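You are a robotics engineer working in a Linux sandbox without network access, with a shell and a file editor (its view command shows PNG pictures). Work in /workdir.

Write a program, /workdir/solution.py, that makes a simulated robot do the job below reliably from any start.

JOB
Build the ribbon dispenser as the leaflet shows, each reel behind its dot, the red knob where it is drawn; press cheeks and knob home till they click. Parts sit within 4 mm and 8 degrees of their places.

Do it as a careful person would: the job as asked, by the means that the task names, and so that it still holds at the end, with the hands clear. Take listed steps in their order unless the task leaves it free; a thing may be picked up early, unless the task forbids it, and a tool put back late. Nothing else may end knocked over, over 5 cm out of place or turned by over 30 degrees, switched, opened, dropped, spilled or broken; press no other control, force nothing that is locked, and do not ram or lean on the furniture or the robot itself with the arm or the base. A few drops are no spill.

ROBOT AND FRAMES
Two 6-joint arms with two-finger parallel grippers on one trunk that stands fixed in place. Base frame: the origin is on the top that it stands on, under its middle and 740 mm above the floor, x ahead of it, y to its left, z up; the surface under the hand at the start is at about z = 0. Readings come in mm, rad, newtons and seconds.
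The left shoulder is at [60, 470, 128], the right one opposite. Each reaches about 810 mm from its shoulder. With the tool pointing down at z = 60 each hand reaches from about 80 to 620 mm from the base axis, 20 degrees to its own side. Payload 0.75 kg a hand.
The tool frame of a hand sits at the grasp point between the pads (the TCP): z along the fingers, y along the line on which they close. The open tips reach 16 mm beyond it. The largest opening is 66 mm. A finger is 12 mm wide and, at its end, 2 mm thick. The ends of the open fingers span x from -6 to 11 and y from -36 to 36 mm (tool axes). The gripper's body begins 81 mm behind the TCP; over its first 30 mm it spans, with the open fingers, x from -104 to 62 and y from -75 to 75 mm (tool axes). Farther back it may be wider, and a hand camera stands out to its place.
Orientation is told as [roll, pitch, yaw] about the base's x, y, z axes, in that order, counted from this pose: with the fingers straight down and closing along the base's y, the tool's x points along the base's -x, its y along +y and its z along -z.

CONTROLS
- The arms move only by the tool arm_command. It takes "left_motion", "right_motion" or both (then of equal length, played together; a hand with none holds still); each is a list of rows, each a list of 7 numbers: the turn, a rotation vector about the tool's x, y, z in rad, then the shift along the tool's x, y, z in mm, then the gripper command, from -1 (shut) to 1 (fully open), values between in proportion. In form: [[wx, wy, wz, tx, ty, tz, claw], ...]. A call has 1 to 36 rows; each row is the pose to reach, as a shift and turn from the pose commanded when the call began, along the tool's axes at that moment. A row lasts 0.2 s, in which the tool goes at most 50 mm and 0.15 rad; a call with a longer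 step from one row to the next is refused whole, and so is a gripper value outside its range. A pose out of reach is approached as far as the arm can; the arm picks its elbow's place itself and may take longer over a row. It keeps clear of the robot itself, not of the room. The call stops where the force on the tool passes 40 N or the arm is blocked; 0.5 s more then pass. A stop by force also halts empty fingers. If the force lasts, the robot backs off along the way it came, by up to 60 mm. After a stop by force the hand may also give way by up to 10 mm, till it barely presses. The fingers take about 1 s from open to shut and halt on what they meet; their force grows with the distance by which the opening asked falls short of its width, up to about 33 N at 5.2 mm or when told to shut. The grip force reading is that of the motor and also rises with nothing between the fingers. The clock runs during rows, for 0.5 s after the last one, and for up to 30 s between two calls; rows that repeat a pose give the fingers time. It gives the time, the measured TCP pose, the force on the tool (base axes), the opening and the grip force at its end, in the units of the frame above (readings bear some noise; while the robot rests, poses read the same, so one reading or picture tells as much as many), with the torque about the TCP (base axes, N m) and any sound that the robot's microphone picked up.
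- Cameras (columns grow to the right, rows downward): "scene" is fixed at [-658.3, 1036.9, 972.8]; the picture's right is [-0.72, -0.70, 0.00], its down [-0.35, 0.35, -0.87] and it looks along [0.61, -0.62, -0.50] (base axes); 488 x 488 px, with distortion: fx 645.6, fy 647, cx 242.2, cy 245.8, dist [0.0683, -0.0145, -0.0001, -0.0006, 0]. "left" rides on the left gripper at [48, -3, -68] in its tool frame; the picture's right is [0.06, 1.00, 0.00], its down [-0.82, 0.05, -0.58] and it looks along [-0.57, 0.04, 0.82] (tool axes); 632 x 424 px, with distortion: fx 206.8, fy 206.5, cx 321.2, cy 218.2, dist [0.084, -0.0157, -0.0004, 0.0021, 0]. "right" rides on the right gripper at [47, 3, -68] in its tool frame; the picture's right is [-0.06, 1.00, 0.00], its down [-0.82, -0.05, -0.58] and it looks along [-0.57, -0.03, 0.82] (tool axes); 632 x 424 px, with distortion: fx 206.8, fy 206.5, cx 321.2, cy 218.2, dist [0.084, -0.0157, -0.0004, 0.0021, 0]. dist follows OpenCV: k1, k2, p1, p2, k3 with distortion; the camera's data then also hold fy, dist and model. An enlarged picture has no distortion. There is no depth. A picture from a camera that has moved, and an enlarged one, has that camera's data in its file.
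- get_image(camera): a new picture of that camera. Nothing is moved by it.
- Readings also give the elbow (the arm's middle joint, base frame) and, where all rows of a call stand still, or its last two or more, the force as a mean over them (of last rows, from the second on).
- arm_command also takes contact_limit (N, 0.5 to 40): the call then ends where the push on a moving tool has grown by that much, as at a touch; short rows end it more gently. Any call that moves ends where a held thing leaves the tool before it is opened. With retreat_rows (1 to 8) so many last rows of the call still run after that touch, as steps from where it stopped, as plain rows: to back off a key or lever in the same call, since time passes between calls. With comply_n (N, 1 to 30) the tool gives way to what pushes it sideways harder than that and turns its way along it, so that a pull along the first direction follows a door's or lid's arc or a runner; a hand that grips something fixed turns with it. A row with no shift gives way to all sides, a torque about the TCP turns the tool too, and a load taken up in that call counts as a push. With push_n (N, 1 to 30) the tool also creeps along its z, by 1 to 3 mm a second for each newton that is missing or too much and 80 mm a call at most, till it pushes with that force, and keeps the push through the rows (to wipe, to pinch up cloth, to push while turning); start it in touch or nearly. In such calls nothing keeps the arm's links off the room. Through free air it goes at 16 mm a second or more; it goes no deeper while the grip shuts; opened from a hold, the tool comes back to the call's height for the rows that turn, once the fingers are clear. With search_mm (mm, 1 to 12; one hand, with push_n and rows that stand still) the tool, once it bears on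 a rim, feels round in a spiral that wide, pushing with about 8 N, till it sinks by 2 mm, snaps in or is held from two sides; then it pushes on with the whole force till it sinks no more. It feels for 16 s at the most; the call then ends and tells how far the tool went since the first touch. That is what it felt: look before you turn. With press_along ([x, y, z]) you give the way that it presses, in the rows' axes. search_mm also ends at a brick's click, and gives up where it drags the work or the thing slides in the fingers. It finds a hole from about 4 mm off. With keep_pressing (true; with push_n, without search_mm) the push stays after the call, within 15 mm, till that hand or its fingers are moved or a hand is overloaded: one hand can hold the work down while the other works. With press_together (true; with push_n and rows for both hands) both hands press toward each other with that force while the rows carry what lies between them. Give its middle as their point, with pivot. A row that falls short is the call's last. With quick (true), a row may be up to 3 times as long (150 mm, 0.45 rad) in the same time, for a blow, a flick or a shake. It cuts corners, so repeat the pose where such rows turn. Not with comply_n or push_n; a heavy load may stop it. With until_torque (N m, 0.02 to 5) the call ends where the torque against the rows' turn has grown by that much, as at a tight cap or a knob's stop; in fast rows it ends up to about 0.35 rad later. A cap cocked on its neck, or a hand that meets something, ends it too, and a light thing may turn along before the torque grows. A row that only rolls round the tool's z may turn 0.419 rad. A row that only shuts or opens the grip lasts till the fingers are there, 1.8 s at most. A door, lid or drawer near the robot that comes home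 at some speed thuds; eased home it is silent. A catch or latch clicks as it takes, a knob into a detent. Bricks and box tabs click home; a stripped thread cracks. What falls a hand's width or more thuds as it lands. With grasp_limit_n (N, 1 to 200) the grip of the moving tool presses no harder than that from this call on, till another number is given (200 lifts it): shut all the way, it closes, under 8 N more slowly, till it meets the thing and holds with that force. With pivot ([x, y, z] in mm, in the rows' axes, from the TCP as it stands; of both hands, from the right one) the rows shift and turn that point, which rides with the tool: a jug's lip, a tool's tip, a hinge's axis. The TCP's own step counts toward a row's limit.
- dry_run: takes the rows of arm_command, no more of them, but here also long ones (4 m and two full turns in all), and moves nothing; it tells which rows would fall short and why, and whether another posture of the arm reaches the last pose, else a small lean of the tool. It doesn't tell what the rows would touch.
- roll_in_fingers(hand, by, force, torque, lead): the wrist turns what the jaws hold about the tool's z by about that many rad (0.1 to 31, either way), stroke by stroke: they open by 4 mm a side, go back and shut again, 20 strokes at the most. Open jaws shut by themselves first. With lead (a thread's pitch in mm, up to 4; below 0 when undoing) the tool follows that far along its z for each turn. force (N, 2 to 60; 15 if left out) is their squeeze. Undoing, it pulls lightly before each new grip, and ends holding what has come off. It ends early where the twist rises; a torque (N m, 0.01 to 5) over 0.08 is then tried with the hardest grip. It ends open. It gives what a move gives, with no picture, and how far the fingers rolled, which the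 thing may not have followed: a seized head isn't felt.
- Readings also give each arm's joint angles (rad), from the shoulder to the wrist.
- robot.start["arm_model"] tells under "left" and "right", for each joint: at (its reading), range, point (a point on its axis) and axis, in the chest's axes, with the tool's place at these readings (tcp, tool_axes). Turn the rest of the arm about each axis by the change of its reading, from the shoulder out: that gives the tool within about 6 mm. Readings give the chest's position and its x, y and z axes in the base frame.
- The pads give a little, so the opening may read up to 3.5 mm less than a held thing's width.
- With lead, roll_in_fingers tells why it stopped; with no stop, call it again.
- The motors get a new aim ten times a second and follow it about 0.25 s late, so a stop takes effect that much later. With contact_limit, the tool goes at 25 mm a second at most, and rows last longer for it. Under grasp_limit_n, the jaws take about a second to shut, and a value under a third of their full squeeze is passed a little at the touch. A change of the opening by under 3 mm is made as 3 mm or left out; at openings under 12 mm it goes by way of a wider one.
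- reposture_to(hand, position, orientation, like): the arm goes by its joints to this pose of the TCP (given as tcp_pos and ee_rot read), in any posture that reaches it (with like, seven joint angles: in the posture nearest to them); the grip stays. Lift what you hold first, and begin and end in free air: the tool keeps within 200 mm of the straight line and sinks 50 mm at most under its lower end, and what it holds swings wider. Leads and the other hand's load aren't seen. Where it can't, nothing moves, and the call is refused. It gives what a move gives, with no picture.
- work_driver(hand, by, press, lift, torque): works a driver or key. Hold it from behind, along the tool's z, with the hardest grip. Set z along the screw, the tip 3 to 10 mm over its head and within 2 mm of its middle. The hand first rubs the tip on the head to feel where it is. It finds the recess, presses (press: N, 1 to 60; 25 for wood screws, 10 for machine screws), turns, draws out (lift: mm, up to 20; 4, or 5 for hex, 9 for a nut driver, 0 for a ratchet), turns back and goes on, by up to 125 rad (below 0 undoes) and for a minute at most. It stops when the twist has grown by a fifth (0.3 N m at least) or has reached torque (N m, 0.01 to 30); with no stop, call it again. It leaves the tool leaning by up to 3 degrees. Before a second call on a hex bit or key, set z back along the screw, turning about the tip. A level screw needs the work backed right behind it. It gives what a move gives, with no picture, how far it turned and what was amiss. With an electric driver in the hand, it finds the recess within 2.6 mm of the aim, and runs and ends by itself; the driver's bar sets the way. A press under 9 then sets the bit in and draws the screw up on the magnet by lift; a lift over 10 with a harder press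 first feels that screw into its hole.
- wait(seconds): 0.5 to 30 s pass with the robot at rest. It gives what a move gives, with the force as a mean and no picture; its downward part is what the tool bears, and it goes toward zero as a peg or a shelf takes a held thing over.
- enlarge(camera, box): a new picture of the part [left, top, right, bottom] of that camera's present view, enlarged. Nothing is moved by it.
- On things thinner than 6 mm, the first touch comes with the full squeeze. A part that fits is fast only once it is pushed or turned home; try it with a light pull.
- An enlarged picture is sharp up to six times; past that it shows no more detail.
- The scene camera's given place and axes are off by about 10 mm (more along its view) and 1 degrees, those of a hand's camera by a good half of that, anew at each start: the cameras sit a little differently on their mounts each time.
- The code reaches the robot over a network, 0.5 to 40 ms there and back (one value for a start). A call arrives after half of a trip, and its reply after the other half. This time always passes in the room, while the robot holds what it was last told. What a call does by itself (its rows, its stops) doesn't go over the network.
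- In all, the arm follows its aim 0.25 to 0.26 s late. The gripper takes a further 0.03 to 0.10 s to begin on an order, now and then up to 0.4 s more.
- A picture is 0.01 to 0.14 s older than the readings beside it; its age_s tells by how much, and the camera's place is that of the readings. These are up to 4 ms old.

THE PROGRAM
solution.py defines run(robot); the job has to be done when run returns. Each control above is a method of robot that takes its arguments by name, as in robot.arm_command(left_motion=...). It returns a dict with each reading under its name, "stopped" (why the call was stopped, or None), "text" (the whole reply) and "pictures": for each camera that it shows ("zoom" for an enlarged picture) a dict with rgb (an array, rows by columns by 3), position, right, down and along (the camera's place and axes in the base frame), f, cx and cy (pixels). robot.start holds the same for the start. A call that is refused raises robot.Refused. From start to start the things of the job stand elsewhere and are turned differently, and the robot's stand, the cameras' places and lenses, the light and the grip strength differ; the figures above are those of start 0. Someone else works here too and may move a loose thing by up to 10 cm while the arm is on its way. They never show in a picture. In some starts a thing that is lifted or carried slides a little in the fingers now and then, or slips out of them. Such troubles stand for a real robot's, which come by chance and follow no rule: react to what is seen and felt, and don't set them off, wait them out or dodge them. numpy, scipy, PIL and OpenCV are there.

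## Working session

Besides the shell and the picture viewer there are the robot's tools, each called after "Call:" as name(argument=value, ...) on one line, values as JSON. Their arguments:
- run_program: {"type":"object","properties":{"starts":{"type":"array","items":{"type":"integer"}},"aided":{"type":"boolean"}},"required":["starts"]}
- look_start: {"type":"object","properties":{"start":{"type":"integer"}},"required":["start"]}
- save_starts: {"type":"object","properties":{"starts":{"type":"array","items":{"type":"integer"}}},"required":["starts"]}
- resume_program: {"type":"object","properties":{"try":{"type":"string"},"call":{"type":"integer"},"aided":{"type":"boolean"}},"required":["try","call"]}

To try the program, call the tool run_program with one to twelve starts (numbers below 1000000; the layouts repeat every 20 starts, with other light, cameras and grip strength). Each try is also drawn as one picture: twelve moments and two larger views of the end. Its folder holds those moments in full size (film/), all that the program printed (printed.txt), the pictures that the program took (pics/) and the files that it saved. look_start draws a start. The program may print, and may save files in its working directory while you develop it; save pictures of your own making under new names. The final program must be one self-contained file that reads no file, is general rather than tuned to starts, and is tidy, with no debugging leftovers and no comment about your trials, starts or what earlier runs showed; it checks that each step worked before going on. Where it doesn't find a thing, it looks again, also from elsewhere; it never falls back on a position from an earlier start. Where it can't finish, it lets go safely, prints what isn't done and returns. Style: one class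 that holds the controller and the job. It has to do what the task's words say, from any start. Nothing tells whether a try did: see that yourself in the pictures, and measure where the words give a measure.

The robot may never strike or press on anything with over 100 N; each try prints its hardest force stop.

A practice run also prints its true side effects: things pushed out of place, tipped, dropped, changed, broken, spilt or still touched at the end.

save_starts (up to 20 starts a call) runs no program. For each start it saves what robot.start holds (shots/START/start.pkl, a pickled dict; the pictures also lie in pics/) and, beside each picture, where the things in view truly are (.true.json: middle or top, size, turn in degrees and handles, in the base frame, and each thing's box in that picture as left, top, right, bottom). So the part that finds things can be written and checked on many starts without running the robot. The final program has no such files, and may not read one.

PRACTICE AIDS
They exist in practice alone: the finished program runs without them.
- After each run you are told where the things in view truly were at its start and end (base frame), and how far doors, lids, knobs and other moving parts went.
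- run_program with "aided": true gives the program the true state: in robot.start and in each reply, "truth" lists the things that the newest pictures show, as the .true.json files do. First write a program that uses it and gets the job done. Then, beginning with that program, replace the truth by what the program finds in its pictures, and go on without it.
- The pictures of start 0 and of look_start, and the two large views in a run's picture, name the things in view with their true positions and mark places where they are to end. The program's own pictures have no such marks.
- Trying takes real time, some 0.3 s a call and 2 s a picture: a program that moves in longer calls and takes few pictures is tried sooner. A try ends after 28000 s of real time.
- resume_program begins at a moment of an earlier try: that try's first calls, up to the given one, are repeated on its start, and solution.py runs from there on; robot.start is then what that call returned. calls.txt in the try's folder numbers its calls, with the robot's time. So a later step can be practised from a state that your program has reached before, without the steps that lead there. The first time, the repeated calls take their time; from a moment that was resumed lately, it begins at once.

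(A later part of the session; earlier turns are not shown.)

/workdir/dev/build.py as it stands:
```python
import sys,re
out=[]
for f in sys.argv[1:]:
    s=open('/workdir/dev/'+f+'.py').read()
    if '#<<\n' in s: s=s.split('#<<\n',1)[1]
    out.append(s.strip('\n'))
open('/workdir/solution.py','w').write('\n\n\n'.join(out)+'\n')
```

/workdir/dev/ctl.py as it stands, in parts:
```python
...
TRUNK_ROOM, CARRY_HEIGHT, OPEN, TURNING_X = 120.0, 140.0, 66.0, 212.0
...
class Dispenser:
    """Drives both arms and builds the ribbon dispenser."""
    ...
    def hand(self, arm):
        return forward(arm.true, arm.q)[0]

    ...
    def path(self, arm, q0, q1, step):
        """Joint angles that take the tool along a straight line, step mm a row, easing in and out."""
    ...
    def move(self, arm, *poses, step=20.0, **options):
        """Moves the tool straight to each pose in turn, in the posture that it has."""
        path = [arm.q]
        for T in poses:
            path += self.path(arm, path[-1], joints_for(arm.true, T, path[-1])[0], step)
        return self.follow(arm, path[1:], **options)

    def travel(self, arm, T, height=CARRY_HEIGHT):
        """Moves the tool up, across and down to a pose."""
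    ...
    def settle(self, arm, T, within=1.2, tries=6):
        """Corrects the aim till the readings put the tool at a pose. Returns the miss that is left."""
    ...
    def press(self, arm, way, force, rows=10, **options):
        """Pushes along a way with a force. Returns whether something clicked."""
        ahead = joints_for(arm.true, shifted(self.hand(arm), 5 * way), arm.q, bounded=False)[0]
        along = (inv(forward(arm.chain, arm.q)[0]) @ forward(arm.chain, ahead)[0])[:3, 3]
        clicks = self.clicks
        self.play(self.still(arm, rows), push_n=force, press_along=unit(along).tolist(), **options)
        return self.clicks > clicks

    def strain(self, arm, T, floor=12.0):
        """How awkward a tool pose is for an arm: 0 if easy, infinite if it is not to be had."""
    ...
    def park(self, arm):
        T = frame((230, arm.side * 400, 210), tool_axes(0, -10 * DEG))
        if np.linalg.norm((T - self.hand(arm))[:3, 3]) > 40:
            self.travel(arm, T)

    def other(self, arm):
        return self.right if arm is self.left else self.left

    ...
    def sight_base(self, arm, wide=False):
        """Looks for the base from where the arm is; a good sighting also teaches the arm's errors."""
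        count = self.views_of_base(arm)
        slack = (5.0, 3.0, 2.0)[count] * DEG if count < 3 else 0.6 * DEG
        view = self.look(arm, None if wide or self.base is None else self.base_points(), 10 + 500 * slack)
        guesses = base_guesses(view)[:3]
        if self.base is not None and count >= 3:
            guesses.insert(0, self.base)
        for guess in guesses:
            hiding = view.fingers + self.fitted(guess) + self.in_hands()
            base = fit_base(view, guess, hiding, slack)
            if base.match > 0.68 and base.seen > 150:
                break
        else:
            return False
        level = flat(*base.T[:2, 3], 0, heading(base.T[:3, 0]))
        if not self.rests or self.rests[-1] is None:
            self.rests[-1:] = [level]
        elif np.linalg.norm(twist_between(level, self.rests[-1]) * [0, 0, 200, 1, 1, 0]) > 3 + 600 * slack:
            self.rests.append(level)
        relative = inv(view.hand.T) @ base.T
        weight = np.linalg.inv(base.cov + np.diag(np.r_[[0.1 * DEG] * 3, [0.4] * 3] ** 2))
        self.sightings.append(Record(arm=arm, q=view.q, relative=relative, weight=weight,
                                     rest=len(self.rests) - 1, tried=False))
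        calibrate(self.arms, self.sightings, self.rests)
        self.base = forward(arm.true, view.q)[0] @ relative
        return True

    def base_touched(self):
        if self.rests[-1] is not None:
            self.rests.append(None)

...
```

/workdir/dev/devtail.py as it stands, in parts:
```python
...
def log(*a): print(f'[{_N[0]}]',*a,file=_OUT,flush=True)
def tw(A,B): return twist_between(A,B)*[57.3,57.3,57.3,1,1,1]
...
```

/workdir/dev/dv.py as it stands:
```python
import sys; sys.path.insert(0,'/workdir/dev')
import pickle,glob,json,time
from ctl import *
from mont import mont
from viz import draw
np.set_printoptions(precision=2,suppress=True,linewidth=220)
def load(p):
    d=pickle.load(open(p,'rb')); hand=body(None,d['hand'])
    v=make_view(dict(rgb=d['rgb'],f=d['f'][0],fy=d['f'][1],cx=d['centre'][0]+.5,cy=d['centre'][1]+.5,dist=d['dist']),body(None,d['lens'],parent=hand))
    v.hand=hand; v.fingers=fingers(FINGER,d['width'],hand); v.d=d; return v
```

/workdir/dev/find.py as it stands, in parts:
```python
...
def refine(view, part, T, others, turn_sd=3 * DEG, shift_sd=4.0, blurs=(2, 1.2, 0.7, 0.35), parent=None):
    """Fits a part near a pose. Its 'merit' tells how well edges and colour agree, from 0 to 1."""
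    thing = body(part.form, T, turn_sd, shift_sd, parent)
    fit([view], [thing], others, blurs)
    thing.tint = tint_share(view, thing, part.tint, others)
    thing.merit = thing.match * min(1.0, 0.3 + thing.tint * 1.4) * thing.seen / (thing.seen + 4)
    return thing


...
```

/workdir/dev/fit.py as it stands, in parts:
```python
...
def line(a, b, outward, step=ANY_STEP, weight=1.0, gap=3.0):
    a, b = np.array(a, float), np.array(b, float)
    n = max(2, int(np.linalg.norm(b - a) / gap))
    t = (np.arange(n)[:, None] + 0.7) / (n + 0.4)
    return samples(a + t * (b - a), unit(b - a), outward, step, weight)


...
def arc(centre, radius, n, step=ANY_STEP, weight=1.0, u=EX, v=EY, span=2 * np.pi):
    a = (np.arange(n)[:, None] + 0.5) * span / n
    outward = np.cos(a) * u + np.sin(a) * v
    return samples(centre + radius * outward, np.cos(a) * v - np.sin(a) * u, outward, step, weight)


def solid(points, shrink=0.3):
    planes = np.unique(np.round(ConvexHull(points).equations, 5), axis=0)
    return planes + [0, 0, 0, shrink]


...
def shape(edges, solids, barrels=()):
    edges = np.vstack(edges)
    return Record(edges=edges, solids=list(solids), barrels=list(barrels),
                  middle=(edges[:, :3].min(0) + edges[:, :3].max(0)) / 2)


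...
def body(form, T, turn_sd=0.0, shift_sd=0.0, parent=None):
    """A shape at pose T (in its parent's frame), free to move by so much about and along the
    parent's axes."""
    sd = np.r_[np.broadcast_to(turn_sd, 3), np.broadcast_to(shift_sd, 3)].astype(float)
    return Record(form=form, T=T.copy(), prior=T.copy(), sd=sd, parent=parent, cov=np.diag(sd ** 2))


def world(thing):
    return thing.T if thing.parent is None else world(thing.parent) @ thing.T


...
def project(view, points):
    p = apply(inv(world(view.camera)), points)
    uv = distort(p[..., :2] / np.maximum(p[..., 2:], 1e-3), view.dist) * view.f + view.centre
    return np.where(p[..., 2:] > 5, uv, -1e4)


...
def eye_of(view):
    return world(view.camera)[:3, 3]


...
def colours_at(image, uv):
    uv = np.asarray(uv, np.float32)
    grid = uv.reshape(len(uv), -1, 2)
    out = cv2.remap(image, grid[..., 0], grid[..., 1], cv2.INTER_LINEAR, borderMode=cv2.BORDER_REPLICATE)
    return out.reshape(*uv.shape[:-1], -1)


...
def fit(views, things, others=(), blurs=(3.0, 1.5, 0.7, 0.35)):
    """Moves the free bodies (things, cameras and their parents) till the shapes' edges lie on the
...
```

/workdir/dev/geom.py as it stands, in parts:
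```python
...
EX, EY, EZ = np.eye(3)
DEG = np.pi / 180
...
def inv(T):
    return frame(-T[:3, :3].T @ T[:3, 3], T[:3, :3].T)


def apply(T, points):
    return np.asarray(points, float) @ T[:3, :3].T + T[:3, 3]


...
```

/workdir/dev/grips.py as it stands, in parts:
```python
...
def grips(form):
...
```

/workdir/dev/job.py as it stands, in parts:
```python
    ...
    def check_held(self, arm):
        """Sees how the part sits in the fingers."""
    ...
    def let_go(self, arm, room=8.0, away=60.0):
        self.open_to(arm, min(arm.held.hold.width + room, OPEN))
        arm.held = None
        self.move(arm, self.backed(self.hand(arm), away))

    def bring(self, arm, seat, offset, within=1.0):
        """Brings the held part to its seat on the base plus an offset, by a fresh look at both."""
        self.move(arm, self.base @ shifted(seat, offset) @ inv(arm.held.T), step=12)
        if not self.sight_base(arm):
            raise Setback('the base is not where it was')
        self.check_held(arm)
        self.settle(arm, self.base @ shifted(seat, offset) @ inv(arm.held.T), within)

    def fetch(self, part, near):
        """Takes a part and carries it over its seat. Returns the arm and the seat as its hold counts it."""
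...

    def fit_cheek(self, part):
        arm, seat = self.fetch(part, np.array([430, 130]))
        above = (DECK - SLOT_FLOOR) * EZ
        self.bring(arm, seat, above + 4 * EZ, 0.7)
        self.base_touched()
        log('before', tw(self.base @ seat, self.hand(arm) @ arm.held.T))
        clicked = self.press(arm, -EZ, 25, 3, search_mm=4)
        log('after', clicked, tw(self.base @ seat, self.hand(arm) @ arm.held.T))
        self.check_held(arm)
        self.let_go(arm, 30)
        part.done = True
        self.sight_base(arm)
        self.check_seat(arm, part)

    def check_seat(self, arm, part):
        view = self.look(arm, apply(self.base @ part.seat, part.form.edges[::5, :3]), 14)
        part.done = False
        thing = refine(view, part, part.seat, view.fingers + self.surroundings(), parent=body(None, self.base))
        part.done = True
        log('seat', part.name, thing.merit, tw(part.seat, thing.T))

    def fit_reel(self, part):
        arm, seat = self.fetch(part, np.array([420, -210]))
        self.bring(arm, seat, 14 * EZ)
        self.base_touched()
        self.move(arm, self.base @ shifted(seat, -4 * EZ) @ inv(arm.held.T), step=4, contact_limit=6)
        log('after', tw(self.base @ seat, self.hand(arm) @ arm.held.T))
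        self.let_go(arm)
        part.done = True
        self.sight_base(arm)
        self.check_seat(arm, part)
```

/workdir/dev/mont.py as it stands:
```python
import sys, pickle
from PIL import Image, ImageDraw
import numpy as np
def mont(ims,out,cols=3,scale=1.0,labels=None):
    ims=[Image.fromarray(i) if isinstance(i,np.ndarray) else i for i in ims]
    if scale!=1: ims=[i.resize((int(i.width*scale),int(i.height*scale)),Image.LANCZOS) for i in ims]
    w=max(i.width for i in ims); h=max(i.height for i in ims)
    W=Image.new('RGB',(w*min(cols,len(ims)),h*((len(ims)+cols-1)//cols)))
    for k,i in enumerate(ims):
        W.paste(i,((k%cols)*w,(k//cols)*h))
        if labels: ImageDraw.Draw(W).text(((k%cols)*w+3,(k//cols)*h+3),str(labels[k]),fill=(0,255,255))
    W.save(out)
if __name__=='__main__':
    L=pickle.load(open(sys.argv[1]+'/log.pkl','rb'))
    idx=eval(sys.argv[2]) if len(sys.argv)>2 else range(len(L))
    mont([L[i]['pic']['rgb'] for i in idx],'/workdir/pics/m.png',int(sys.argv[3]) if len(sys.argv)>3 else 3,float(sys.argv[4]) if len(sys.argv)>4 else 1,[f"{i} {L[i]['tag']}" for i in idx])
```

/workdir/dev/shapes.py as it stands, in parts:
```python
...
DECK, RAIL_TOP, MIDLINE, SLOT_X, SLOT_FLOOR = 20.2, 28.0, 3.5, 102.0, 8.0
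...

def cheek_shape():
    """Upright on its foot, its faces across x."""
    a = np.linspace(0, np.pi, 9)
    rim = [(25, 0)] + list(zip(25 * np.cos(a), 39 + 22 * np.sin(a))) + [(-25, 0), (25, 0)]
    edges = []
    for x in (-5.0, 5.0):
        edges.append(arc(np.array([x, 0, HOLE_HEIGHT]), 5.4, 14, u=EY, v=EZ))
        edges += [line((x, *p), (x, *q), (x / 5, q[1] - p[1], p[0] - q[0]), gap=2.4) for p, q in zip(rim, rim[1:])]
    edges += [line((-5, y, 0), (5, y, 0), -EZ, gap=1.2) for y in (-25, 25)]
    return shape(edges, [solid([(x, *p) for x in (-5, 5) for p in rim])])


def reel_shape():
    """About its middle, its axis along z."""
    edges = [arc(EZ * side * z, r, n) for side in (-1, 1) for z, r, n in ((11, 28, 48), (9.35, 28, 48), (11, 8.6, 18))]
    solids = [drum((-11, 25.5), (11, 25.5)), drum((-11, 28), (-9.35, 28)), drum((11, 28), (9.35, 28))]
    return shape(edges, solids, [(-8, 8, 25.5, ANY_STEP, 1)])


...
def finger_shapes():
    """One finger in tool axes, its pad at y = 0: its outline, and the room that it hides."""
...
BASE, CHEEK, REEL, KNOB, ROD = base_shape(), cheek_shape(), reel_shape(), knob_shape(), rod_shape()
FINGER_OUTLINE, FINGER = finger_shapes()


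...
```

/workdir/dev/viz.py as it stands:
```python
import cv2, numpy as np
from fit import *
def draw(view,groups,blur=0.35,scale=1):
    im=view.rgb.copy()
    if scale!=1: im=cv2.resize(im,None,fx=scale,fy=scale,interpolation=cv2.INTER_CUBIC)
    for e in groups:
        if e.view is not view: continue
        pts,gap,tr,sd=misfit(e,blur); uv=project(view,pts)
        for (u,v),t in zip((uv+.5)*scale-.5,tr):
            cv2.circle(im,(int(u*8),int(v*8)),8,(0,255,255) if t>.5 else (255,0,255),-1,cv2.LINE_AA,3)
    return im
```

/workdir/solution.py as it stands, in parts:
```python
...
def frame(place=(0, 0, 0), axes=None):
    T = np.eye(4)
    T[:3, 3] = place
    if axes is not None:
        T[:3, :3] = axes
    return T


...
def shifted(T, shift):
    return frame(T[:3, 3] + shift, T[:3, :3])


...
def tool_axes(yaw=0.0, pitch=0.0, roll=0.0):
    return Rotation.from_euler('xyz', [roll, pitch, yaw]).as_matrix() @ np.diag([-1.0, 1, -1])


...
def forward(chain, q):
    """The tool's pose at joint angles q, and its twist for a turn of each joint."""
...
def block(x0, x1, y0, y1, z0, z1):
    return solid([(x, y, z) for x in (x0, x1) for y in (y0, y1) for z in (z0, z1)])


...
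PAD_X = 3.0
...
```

```bash
cd /workdir/runs; python3 - <<'E'
import sys,glob; sys.path.insert(0,'/workdir/dev')
from mont import mont
from PIL import Image
def last(d,n): return sorted(glob.glob(f'{d}/f{n:04d}_*.jpg'))[-1]
fs=[last('011_start0',n) for n in (69,80,81,89,93,101,108,110)]+[last('011_start4',n) for n in (94,98,103,109)]
mont([Image.open(f) for f in fs],'/workdir/pics/m.png',3)
E
```

```text
(no output)
```

View /workdir/pics/m.png

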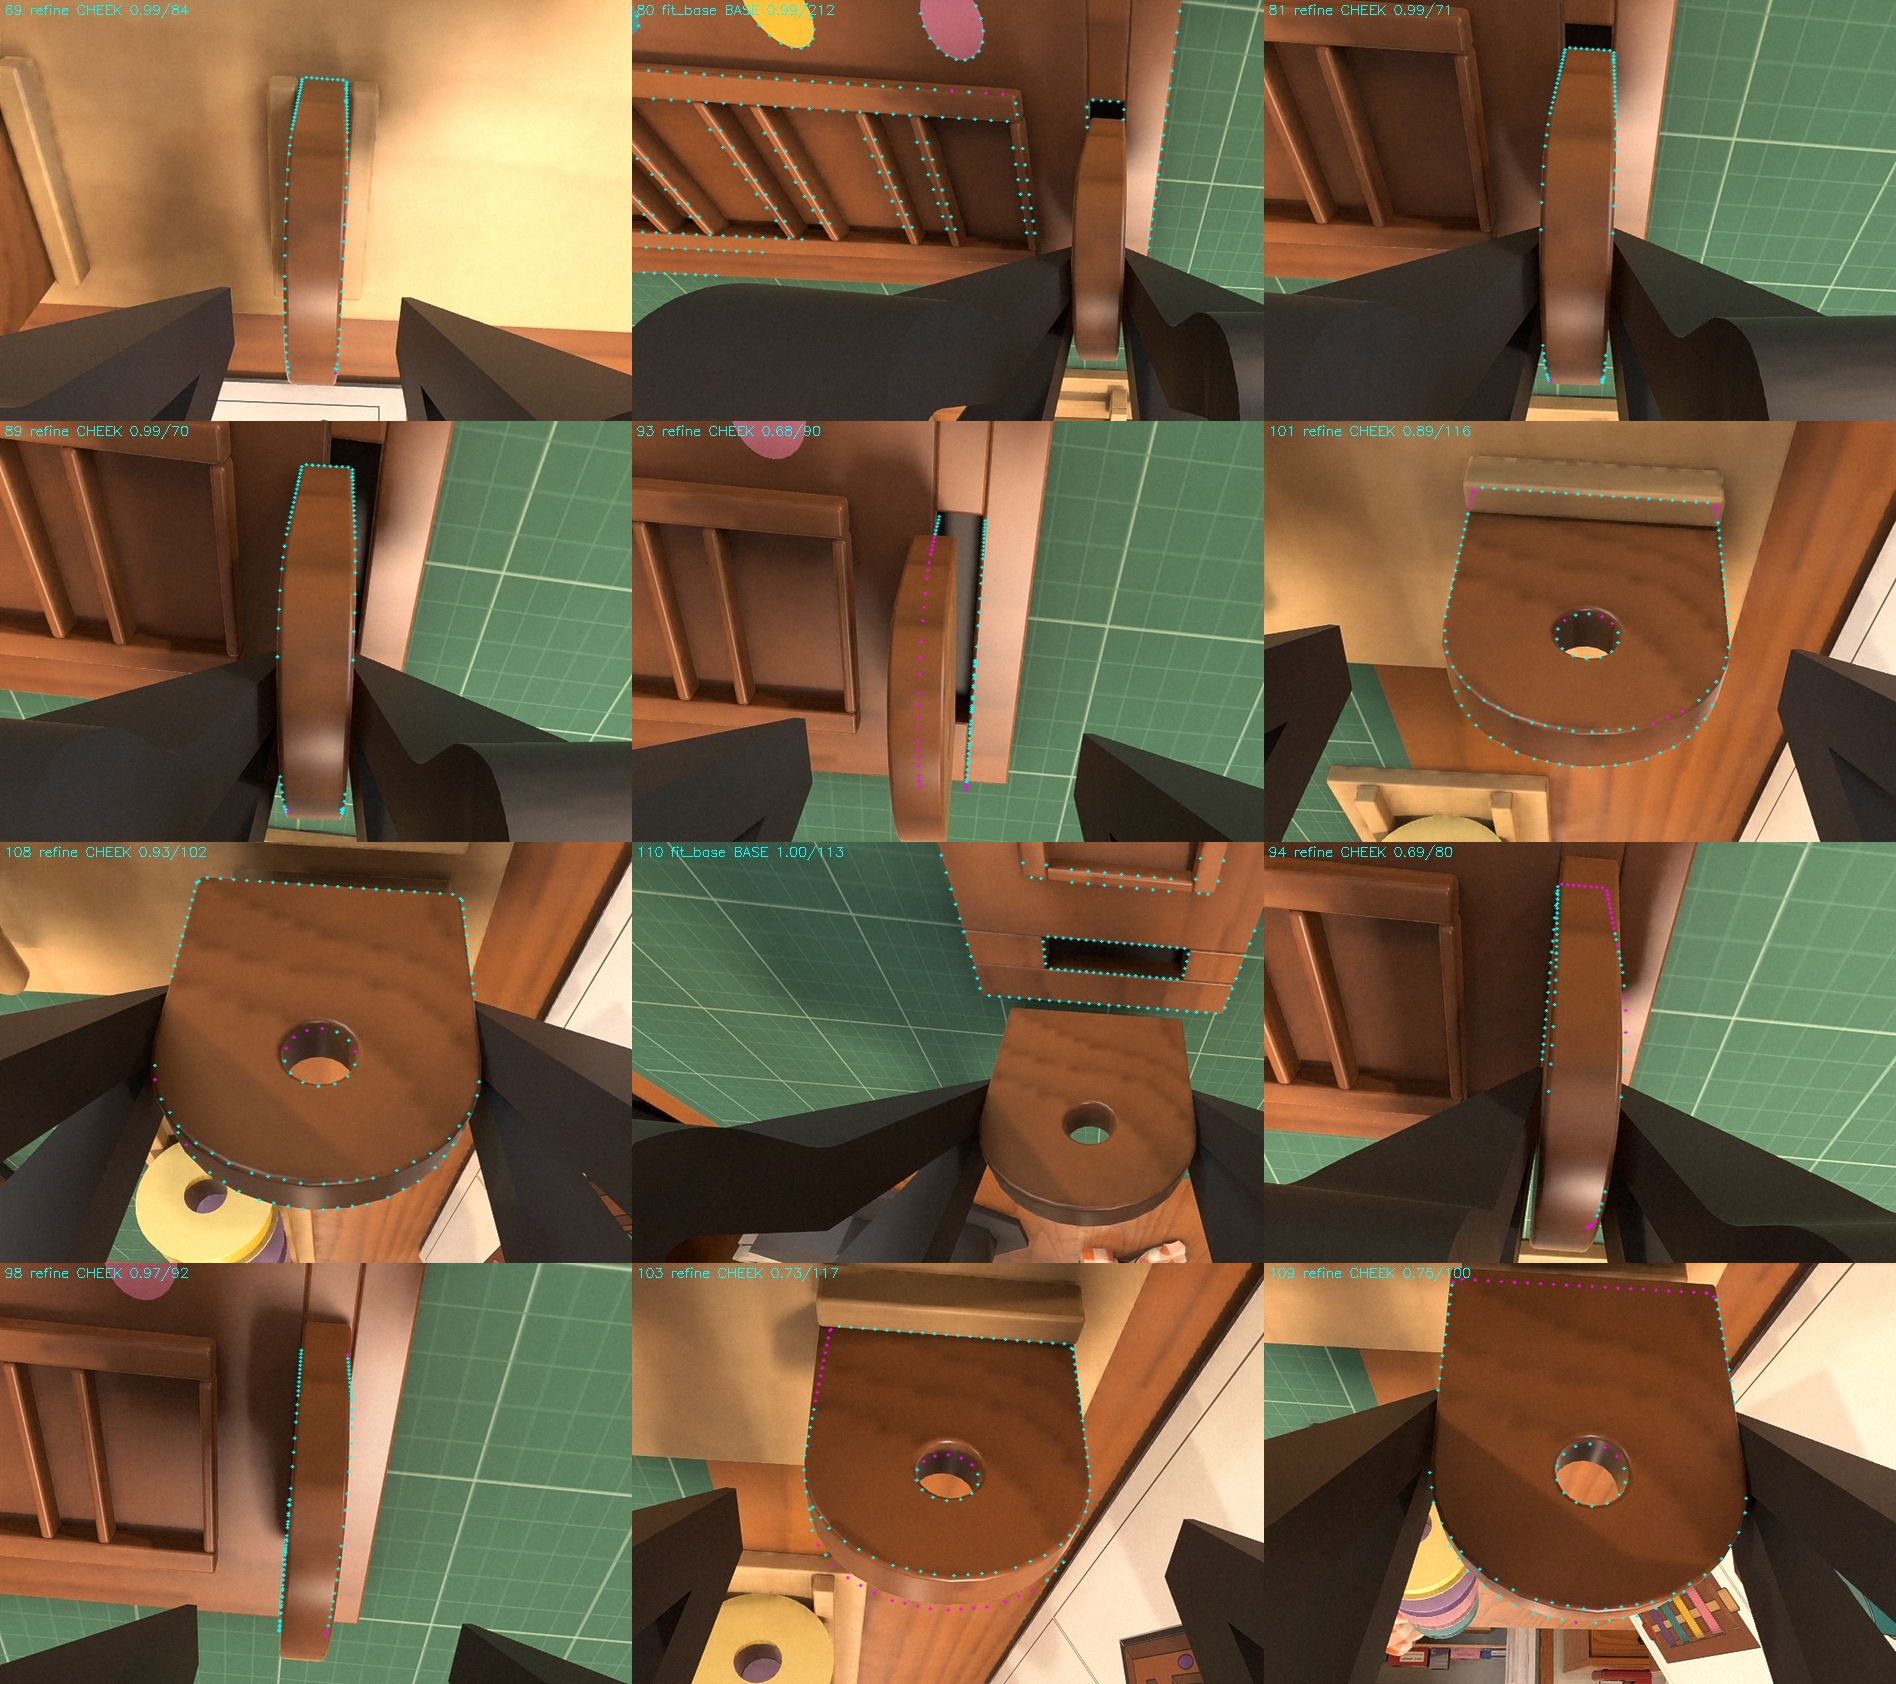

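```bash
cd /workdir/dev; cat > t22.py <<'E'
from dv import *
import shapes
from scipy.optimize import least_squares
def form(p):
    hr,hz,sh,top,e,w=p
    a=np.linspace(0,np.pi,25)
    rim=[(w,0)]+list(zip(w*np.sign(np.cos(a))*np.abs(np.cos(a))**e,sh+(top-sh)*np.abs(np.sin(a))**e))+[(-w,0),(w,0)]
    edges=[]
    for x in(-5.,5.):
        edges.append(arc(np.array([x,0,hz]),hr,24,u=EY,v=EZ))
        edges+=[line((x,*p_),(x,*q),(x/5,q[1]-p_[1],p_[0]-q[0]),gap=2.4 if k in(0,25,26) else 100) for k,(p_,q) in enumerate(zip(rim,rim[1:]))]
    return shape(edges,[solid([(x,*p_) for x in(-5,5) for p_ in rim])])
V=[load('/workdir/runs/011_start0/v0108.pkl'),load('/workdir/runs/011_start4/v0109.pkl'),load('/workdir/runs/011_start4/v0111.pkl')]
g=grips(CHEEK)[9:13]
ims=[]
for v in V:
    best=None
    for h in g:
        t=body(form((6,39.5,39,61.5,1,25)),inv(h.T),6*DEG,6,parent=v.hand); G=fit([v],[t],v.fingers,(3,2,1,.5,.25))
        if best is None or t.match*t.seen>best[0].match*best[0].seen: best=(t,G)
    t,G=best; print(t.match,t.seen); 
    # rectify the near face
    T=world(t); eye=apply(inv(T),eye_of(v)); x=5*np.sign(eye[0])
    yy,zz=np.meshgrid(np.arange(-30,30,.1),np.arange(67,-5,-.1))
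    uv=project(v,apply(T,np.stack([np.full_like(yy,x),yy,zz],-1)))
    im=colours_at(v.rgb,uv).copy(); im=np.clip(im*1.6,0,255).astype(np.uint8)
    for z in range(0,66,5): cv2.line(im,(0,int((67-z)*10)),(600,int((67-z)*10)),(0,255,255) if z%10==0 else (0,120,120),1)
    for y in range(-25,26,5): cv2.line(im,(int((y+30)*10),0),(int((y+30)*10),720),(0,120,120),1)
    ims.append(im)
mont(ims,'/workdir/pics/m.png',3)
E
python3 t22.py
```

```text
1.0 145
0.9929078014184397 141
0.971830985915493 142
```

View /workdir/pics/m.png

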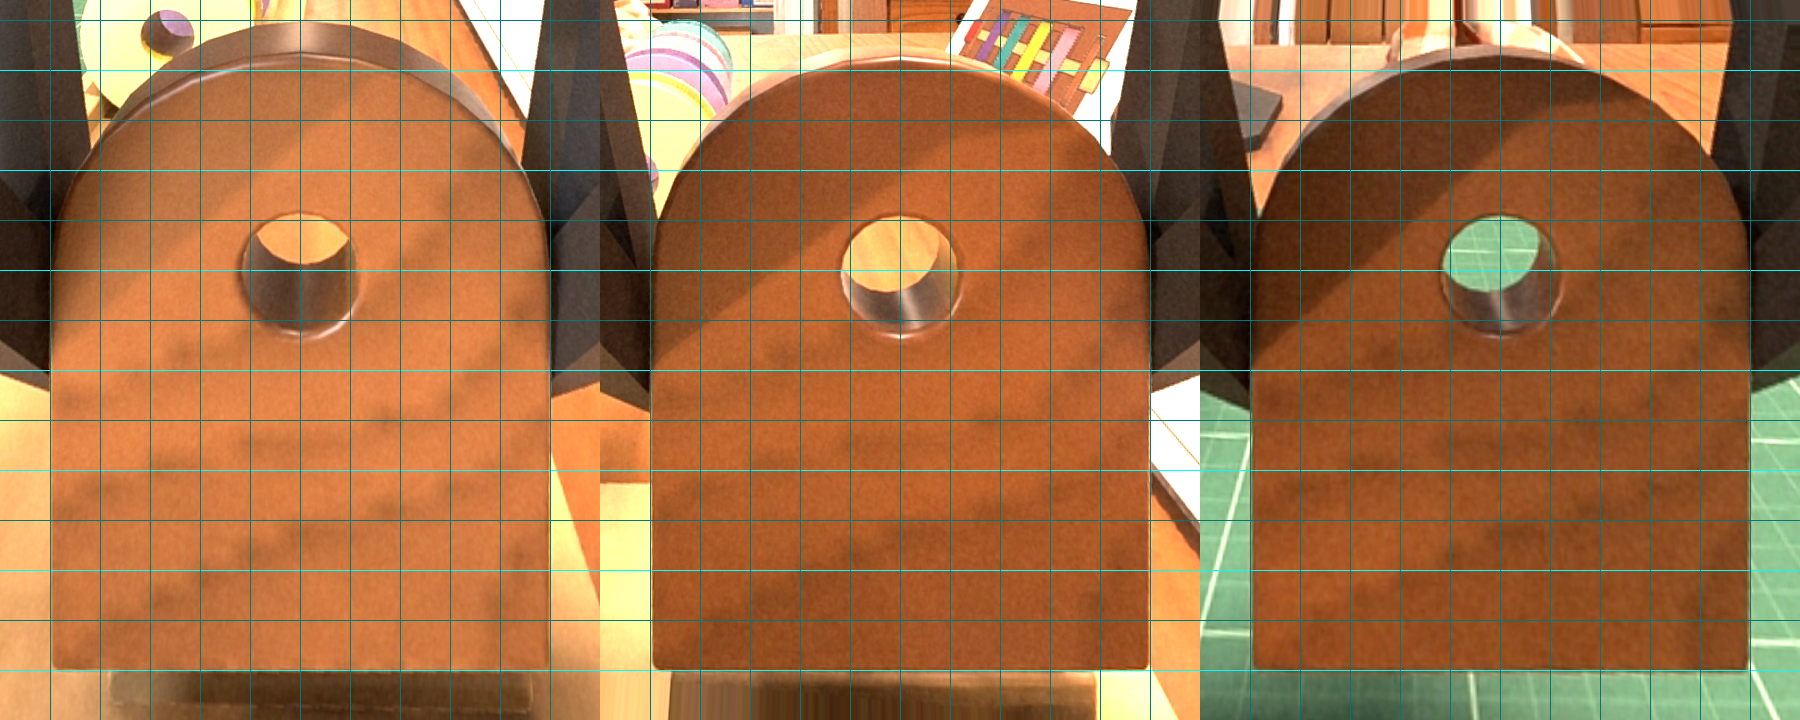

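```bash
cd /workdir/dev; python3 - <<'E'
s=open('shapes.py').read()
a=s.index('def cheek_shape'); b=s.index('def reel_shape')
s=s[:a]+'''def cheek_shape():
    """Upright on its foot, its faces across x."""
    a = np.linspace(0, np.pi, 17)
    rim = [(25, 0)] + list(zip(25 * np.cos(a), 39.5 + 22.1 * np.sin(a))) + [(-25, 0), (25, 0)]
    edges = []
    for x in (-5.0, 5.0):
        edges.append(arc(np.array([x, 0, 39.7]), 5.9, 18, u=EY, v=EZ))
        edges += [line((x, *p), (x, *q), (x / 5, q[1] - p[1], p[0] - q[0]), gap=2.4) for p, q in zip(rim, rim[1:])]
    edges += [line((-5, y, 0), (5, y, 0), -EZ, gap=1.2) for y in (-25, 25)]
    return shape(edges, [solid([(x, *p) for x in (-5, 5) for p in rim], 0.15)])


'''+s[b:]
s=s.replace("FINGER_OUTLINE, FINGER = finger_shapes()","FINGER_OUTLINE, FINGER = finger_shapes()\nHOLDER = Record(solids=[block(5, 11, -25, 25, 0, 11), block(-11, -5, -25, 25, 0, 11)])")
open('shapes.py','w').write(s)
s=open('find.py').read()
s=s.replace("""    thing = body(part.form, T, turn_sd, shift_sd, parent)
    fit(""","""    thing = body(part.form, T, turn_sd, shift_sd, parent)
    if part.form is CHEEK and parent is None and T[2, 2] > 0.9:
        others = others + [body(HOLDER, np.eye(4), parent=thing)]
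    fit(""")
open('find.py','w').write(s)
s=open('ctl.py').read()
s=s.replace("if base.match > 0.68 and base.seen > 150:","if base.match > 0.68 and base.seen > 150 or guess is self.base and base.match > 0.8 and base.seen > 60:")
open('ctl.py','w').write(s)
s=open('devtail.py').read()
s+='''
_play=Dispenser.play; _PL=open('play.pkl','wb')
def _pl(self,*courses,**k):
    pre=[(a.q.copy(),a.bias.copy(),a.opening) for a,_ in courses]
    r=_play(self,*courses,**k)
    for (a,c),p in zip(courses,pre):
        _pk.dump(dict(n=_N[0],arm=a.name,q0=p[0],bias=p[1],course=np.array(c),q=a.q.copy(),goal=getattr(a,'goal',None),force=a.force,k=k,hand=self.hand(a),J=forward(a.true,a.q)[1],held=bool(a.held),who=_sys._getframe(2).f_code.co_name),_PL); _PL.flush()
    return r
Dispenser.play=_pl
'''
open('devtail.py','w').write(s)
s=open('job.py').read()
a=s.index('    def fit_cheek'); b=s.index('    def check_seat')
s=s[:a]+'''    def fit_cheek(self, part):
        arm, seat = self.fetch(part, np.array([430, 130]))
        above = (DECK - SLOT_FLOOR) * EZ
        for _ in range(6):
            self.bring(arm, seat, above + 3 * EZ, 0.7)
            self.base_touched()
            log('before', tw(self.base @ seat, self.hand(arm) @ arm.held.T))
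            self.move(arm, self.base @ shifted(seat, above - 6 * EZ) @ inv(arm.held.T), step=1.5, contact_limit=5)
            log('touch', tw(self.base @ seat, self.hand(arm) @ arm.held.T), arm.force)
            if (self.hand(arm) @ arm.held.T)[2, 3] > DECK - 3:
                self.sight_base(arm)
                self.check_held(arm)
                log('touch seen', tw(self.base @ seat, self.hand(arm) @ arm.held.T))
                self.base_touched()
                clicked = self.press(arm, -EZ, 12, 3, search_mm=3)
                log('after', clicked, tw(self.base @ seat, self.hand(arm) @ arm.held.T))
            if (self.hand(arm) @ arm.held.T)[2, 3] < DECK - 3:
                break
        clicked = self.press(arm, -EZ, 25, 10)
        log('pressed', clicked, tw(self.base @ seat, self.hand(arm) @ arm.held.T), arm.force)
        self.check_held(arm)
        self.let_go(arm, 30)
        part.done = True
        self.sight_base(arm)
        self.check_seat(arm, part)
        if not clicked:
            top = self.base @ part.seat @ frame((0, 0, 62))
            _, arm, T = min(((self.strain(a, T), a, T) for a in self.arms for yaw in (0, np.pi)
                             for T in [top @ frame((0, 0, 25), tool_axes(yaw)) @ frame((-PAD_X, 0, 0))]), key=lambda o: o[0])
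            self.park(self.other(arm))
            arm.opening = 14
            self.travel(arm, shifted(T, 30 * EZ))
            self.move(arm, T)
            self.settle(arm, T)
            clicked = self.press(arm, -EZ, 30, 15)
            log('thumb', clicked, tw(T, self.hand(arm)), arm.force)
            arm.opening = OPEN
            self.move(arm, shifted(T, 50 * EZ))
            self.sight_base(arm)
            self.check_seat(arm, part)

'''+s[b:]
open('job.py','w').write(s)
E
python3 build.py geom kin fit shapes find grips ctl job devtail e5 && python3 -c "import ast;ast.parse(open('/workdir/solution.py').read())"
```

```text
(no output)
```

Call:
run_program(starts=[0,4])

```text
start 0: the program ran to its end; ended at 477 s after 272 calls; force stops 0; side effects: none; picture: runs/012_start0/film.png
truly, at the start (base frame, mm): dispenser base middle [252.0, -36.0, 14.0], turned -88.0 degrees; satin reel middle [421.0, -168.0, 36.0], turned -180.0 degrees; satin reel middle [421.0, -56.0, 36.0], turned -180.0 degrees; satin reel middle [421.0, -224.0, 36.0], turned -180.0 degrees; satin reel middle [421.0, -112.0, 36.0], turned -180.0 degrees; dispenser rod middle [395.0, 183.0, 27.0], turned 0.0 degrees; end cheek middle [474.0, 162.0, 39.0], turned -90.0 degrees; end cheek middle [474.0, 87.0, 39.0], turned -90.0 degrees; rod knob middle [483.0, 317.0, 19.0], turned 104.0 degrees; reel rack middle [420.0, -140.0, 8.0], turned -90.0 degrees; parts board middle [441.0, 182.0, 14.0], turned -90.0 degrees; dispenser leaflet middle [635.0, -18.0, 133.0], turned -90.0 degrees
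truly, at the end (base frame, mm): dispenser base middle [246.0, -3.0, 14.0], turned -89.0 degrees; satin reel middle [248.0, 61.0, 48.0], turned 1.0 degrees; satin reel middle [248.0, 18.0, 48.0], turned -179.0 degrees; satin reel middle [248.0, -23.0, 48.0], turned -179.0 degrees; satin reel middle [249.0, -65.0, 48.0], turned -179.0 degrees; dispenser rod middle [395.0, 184.0, 27.0], turned 0.0 degrees; end cheek middle [247.0, 138.0, 17.0], turned 91.0 degrees; end cheek middle [251.0, -105.0, 39.0], turned -89.0 degrees; rod knob middle [482.0, 318.0, 19.0], turned 104.0 degrees; teal t-shirt middle [330.0, 573.0, 36.0], its own corners (two of the hem, then the upper outer ends) [[335.0, 494.0, 5.0], [327.0, 566.0, 5.0], [429.0, 622.0, 5.0], [254.0, 518.0, 5.0]], the middle of its top edge [353.0, 657.0, 9.0], 20% lying open; washing tub middle [340.0, 570.0, 35.0], turned 0.0 degrees; checked napkin middle [309.0, -583.0, 20.0], its own corners [[237.0, -534.0, 1.0], [278.0, -643.0, 1.0], [277.0, -619.0, 38.0], [365.0, -463.0, 3.0]], 22% lying open; parts board middle [441.0, 183.0, 14.0], turned -90.0 degrees; reel rack middle [420.0, -140.0, 8.0], turned -90.0 degrees

start 4: the program ran to its end; ended at 178 s after 79 calls; force stops 0; side effects: none; picture: runs/012_start4/film.png
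truly, at the start (base frame, mm): dispenser base middle [217.0, 68.0, 14.0], turned -109.0 degrees; satin reel middle [421.0, -218.0, 36.0], turned -180.0 degrees; satin reel middle [421.0, -106.0, 36.0], turned -180.0 degrees; satin reel middle [421.0, -274.0, 36.0], turned -180.0 degrees; satin reel middle [421.0, -162.0, 36.0], turned -180.0 degrees; dispenser rod middle [387.0, 132.0, 27.0], turned 3.0 degrees; end cheek middle [467.0, 115.0, 39.0], turned -87.0 degrees; end cheek middle [471.0, 40.0, 39.0], turned -87.0 degrees; rod knob middle [463.0, 200.0, 19.0], turned 93.0 degrees; reel rack middle [420.0, -190.0, 8.0], turned -90.0 degrees; parts board middle [433.0, 134.0, 14.0], turned -87.0 degrees; dispenser leaflet middle [629.0, -41.0, 133.0], turned -89.0 degrees; teal t-shirt middle [330.0, 523.0, 36.0], its own corners (two of the hem, then the upper outer ends) [[335.0, 444.0, 5.0], [327.0, 516.0, 5.0], [429.0, 572.0, 5.0], [254.0, 468.0, 5.0]], the middle of its top edge [353.0, 607.0, 9.0], 20% lying open; washing tub middle [340.0, 520.0, 35.0], turned 0.0 degrees
truly, at the end (base frame, mm): dispenser base middle [241.0, -10.0, 14.0], turned -90.0 degrees; satin reel middle [421.0, -218.0, 36.0], turned -180.0 degrees; satin reel middle [421.0, -106.0, 36.0], turned -180.0 degrees; satin reel middle [421.0, -274.0, 36.0], turned -180.0 degrees; satin reel middle [421.0, -162.0, 36.0], turned -180.0 degrees; dispenser rod middle [387.0, 132.0, 27.0], turned 3.0 degrees; end cheek middle [240.0, 206.0, 20.0], turned -160.0 degrees; end cheek middle [471.0, 40.0, 39.0], turned -87.0 degrees; rod knob middle [463.0, 200.0, 19.0], turned 93.0 degrees; parts board middle [433.0, 133.0, 14.0], turned -87.0 degrees; checked napkin middle [309.0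, -633.0, 20.0], its own corners [[237.0, -584.0, 1.0], [278.0, -693.0, 1.0], [277.0, -669.0, 38.0], [365.0, -513.0, 3.0]], 22% lying open; reel rack middle [420.0, -190.0, 8.0], turned -90.0 degrees; dispenser leaflet middle [629.0, -41.0, 133.0], turned -89.0 degrees; teal t-shirt middle [330.0, 523.0, 36.0], its own corners (two of the hem, then the upper outer ends) [[335.0, 444.0, 5.0], [327.0, 516.0, 5.0], [429.0, 572.0, 5.0], [254.0, 468.0, 5.0]], the middle of its top edge [353.0, 607.0, 9.0], 20% lying open; washing tub middle [340.0, 520.0, 35.0], turned 0.0 degrees
FAILED
```

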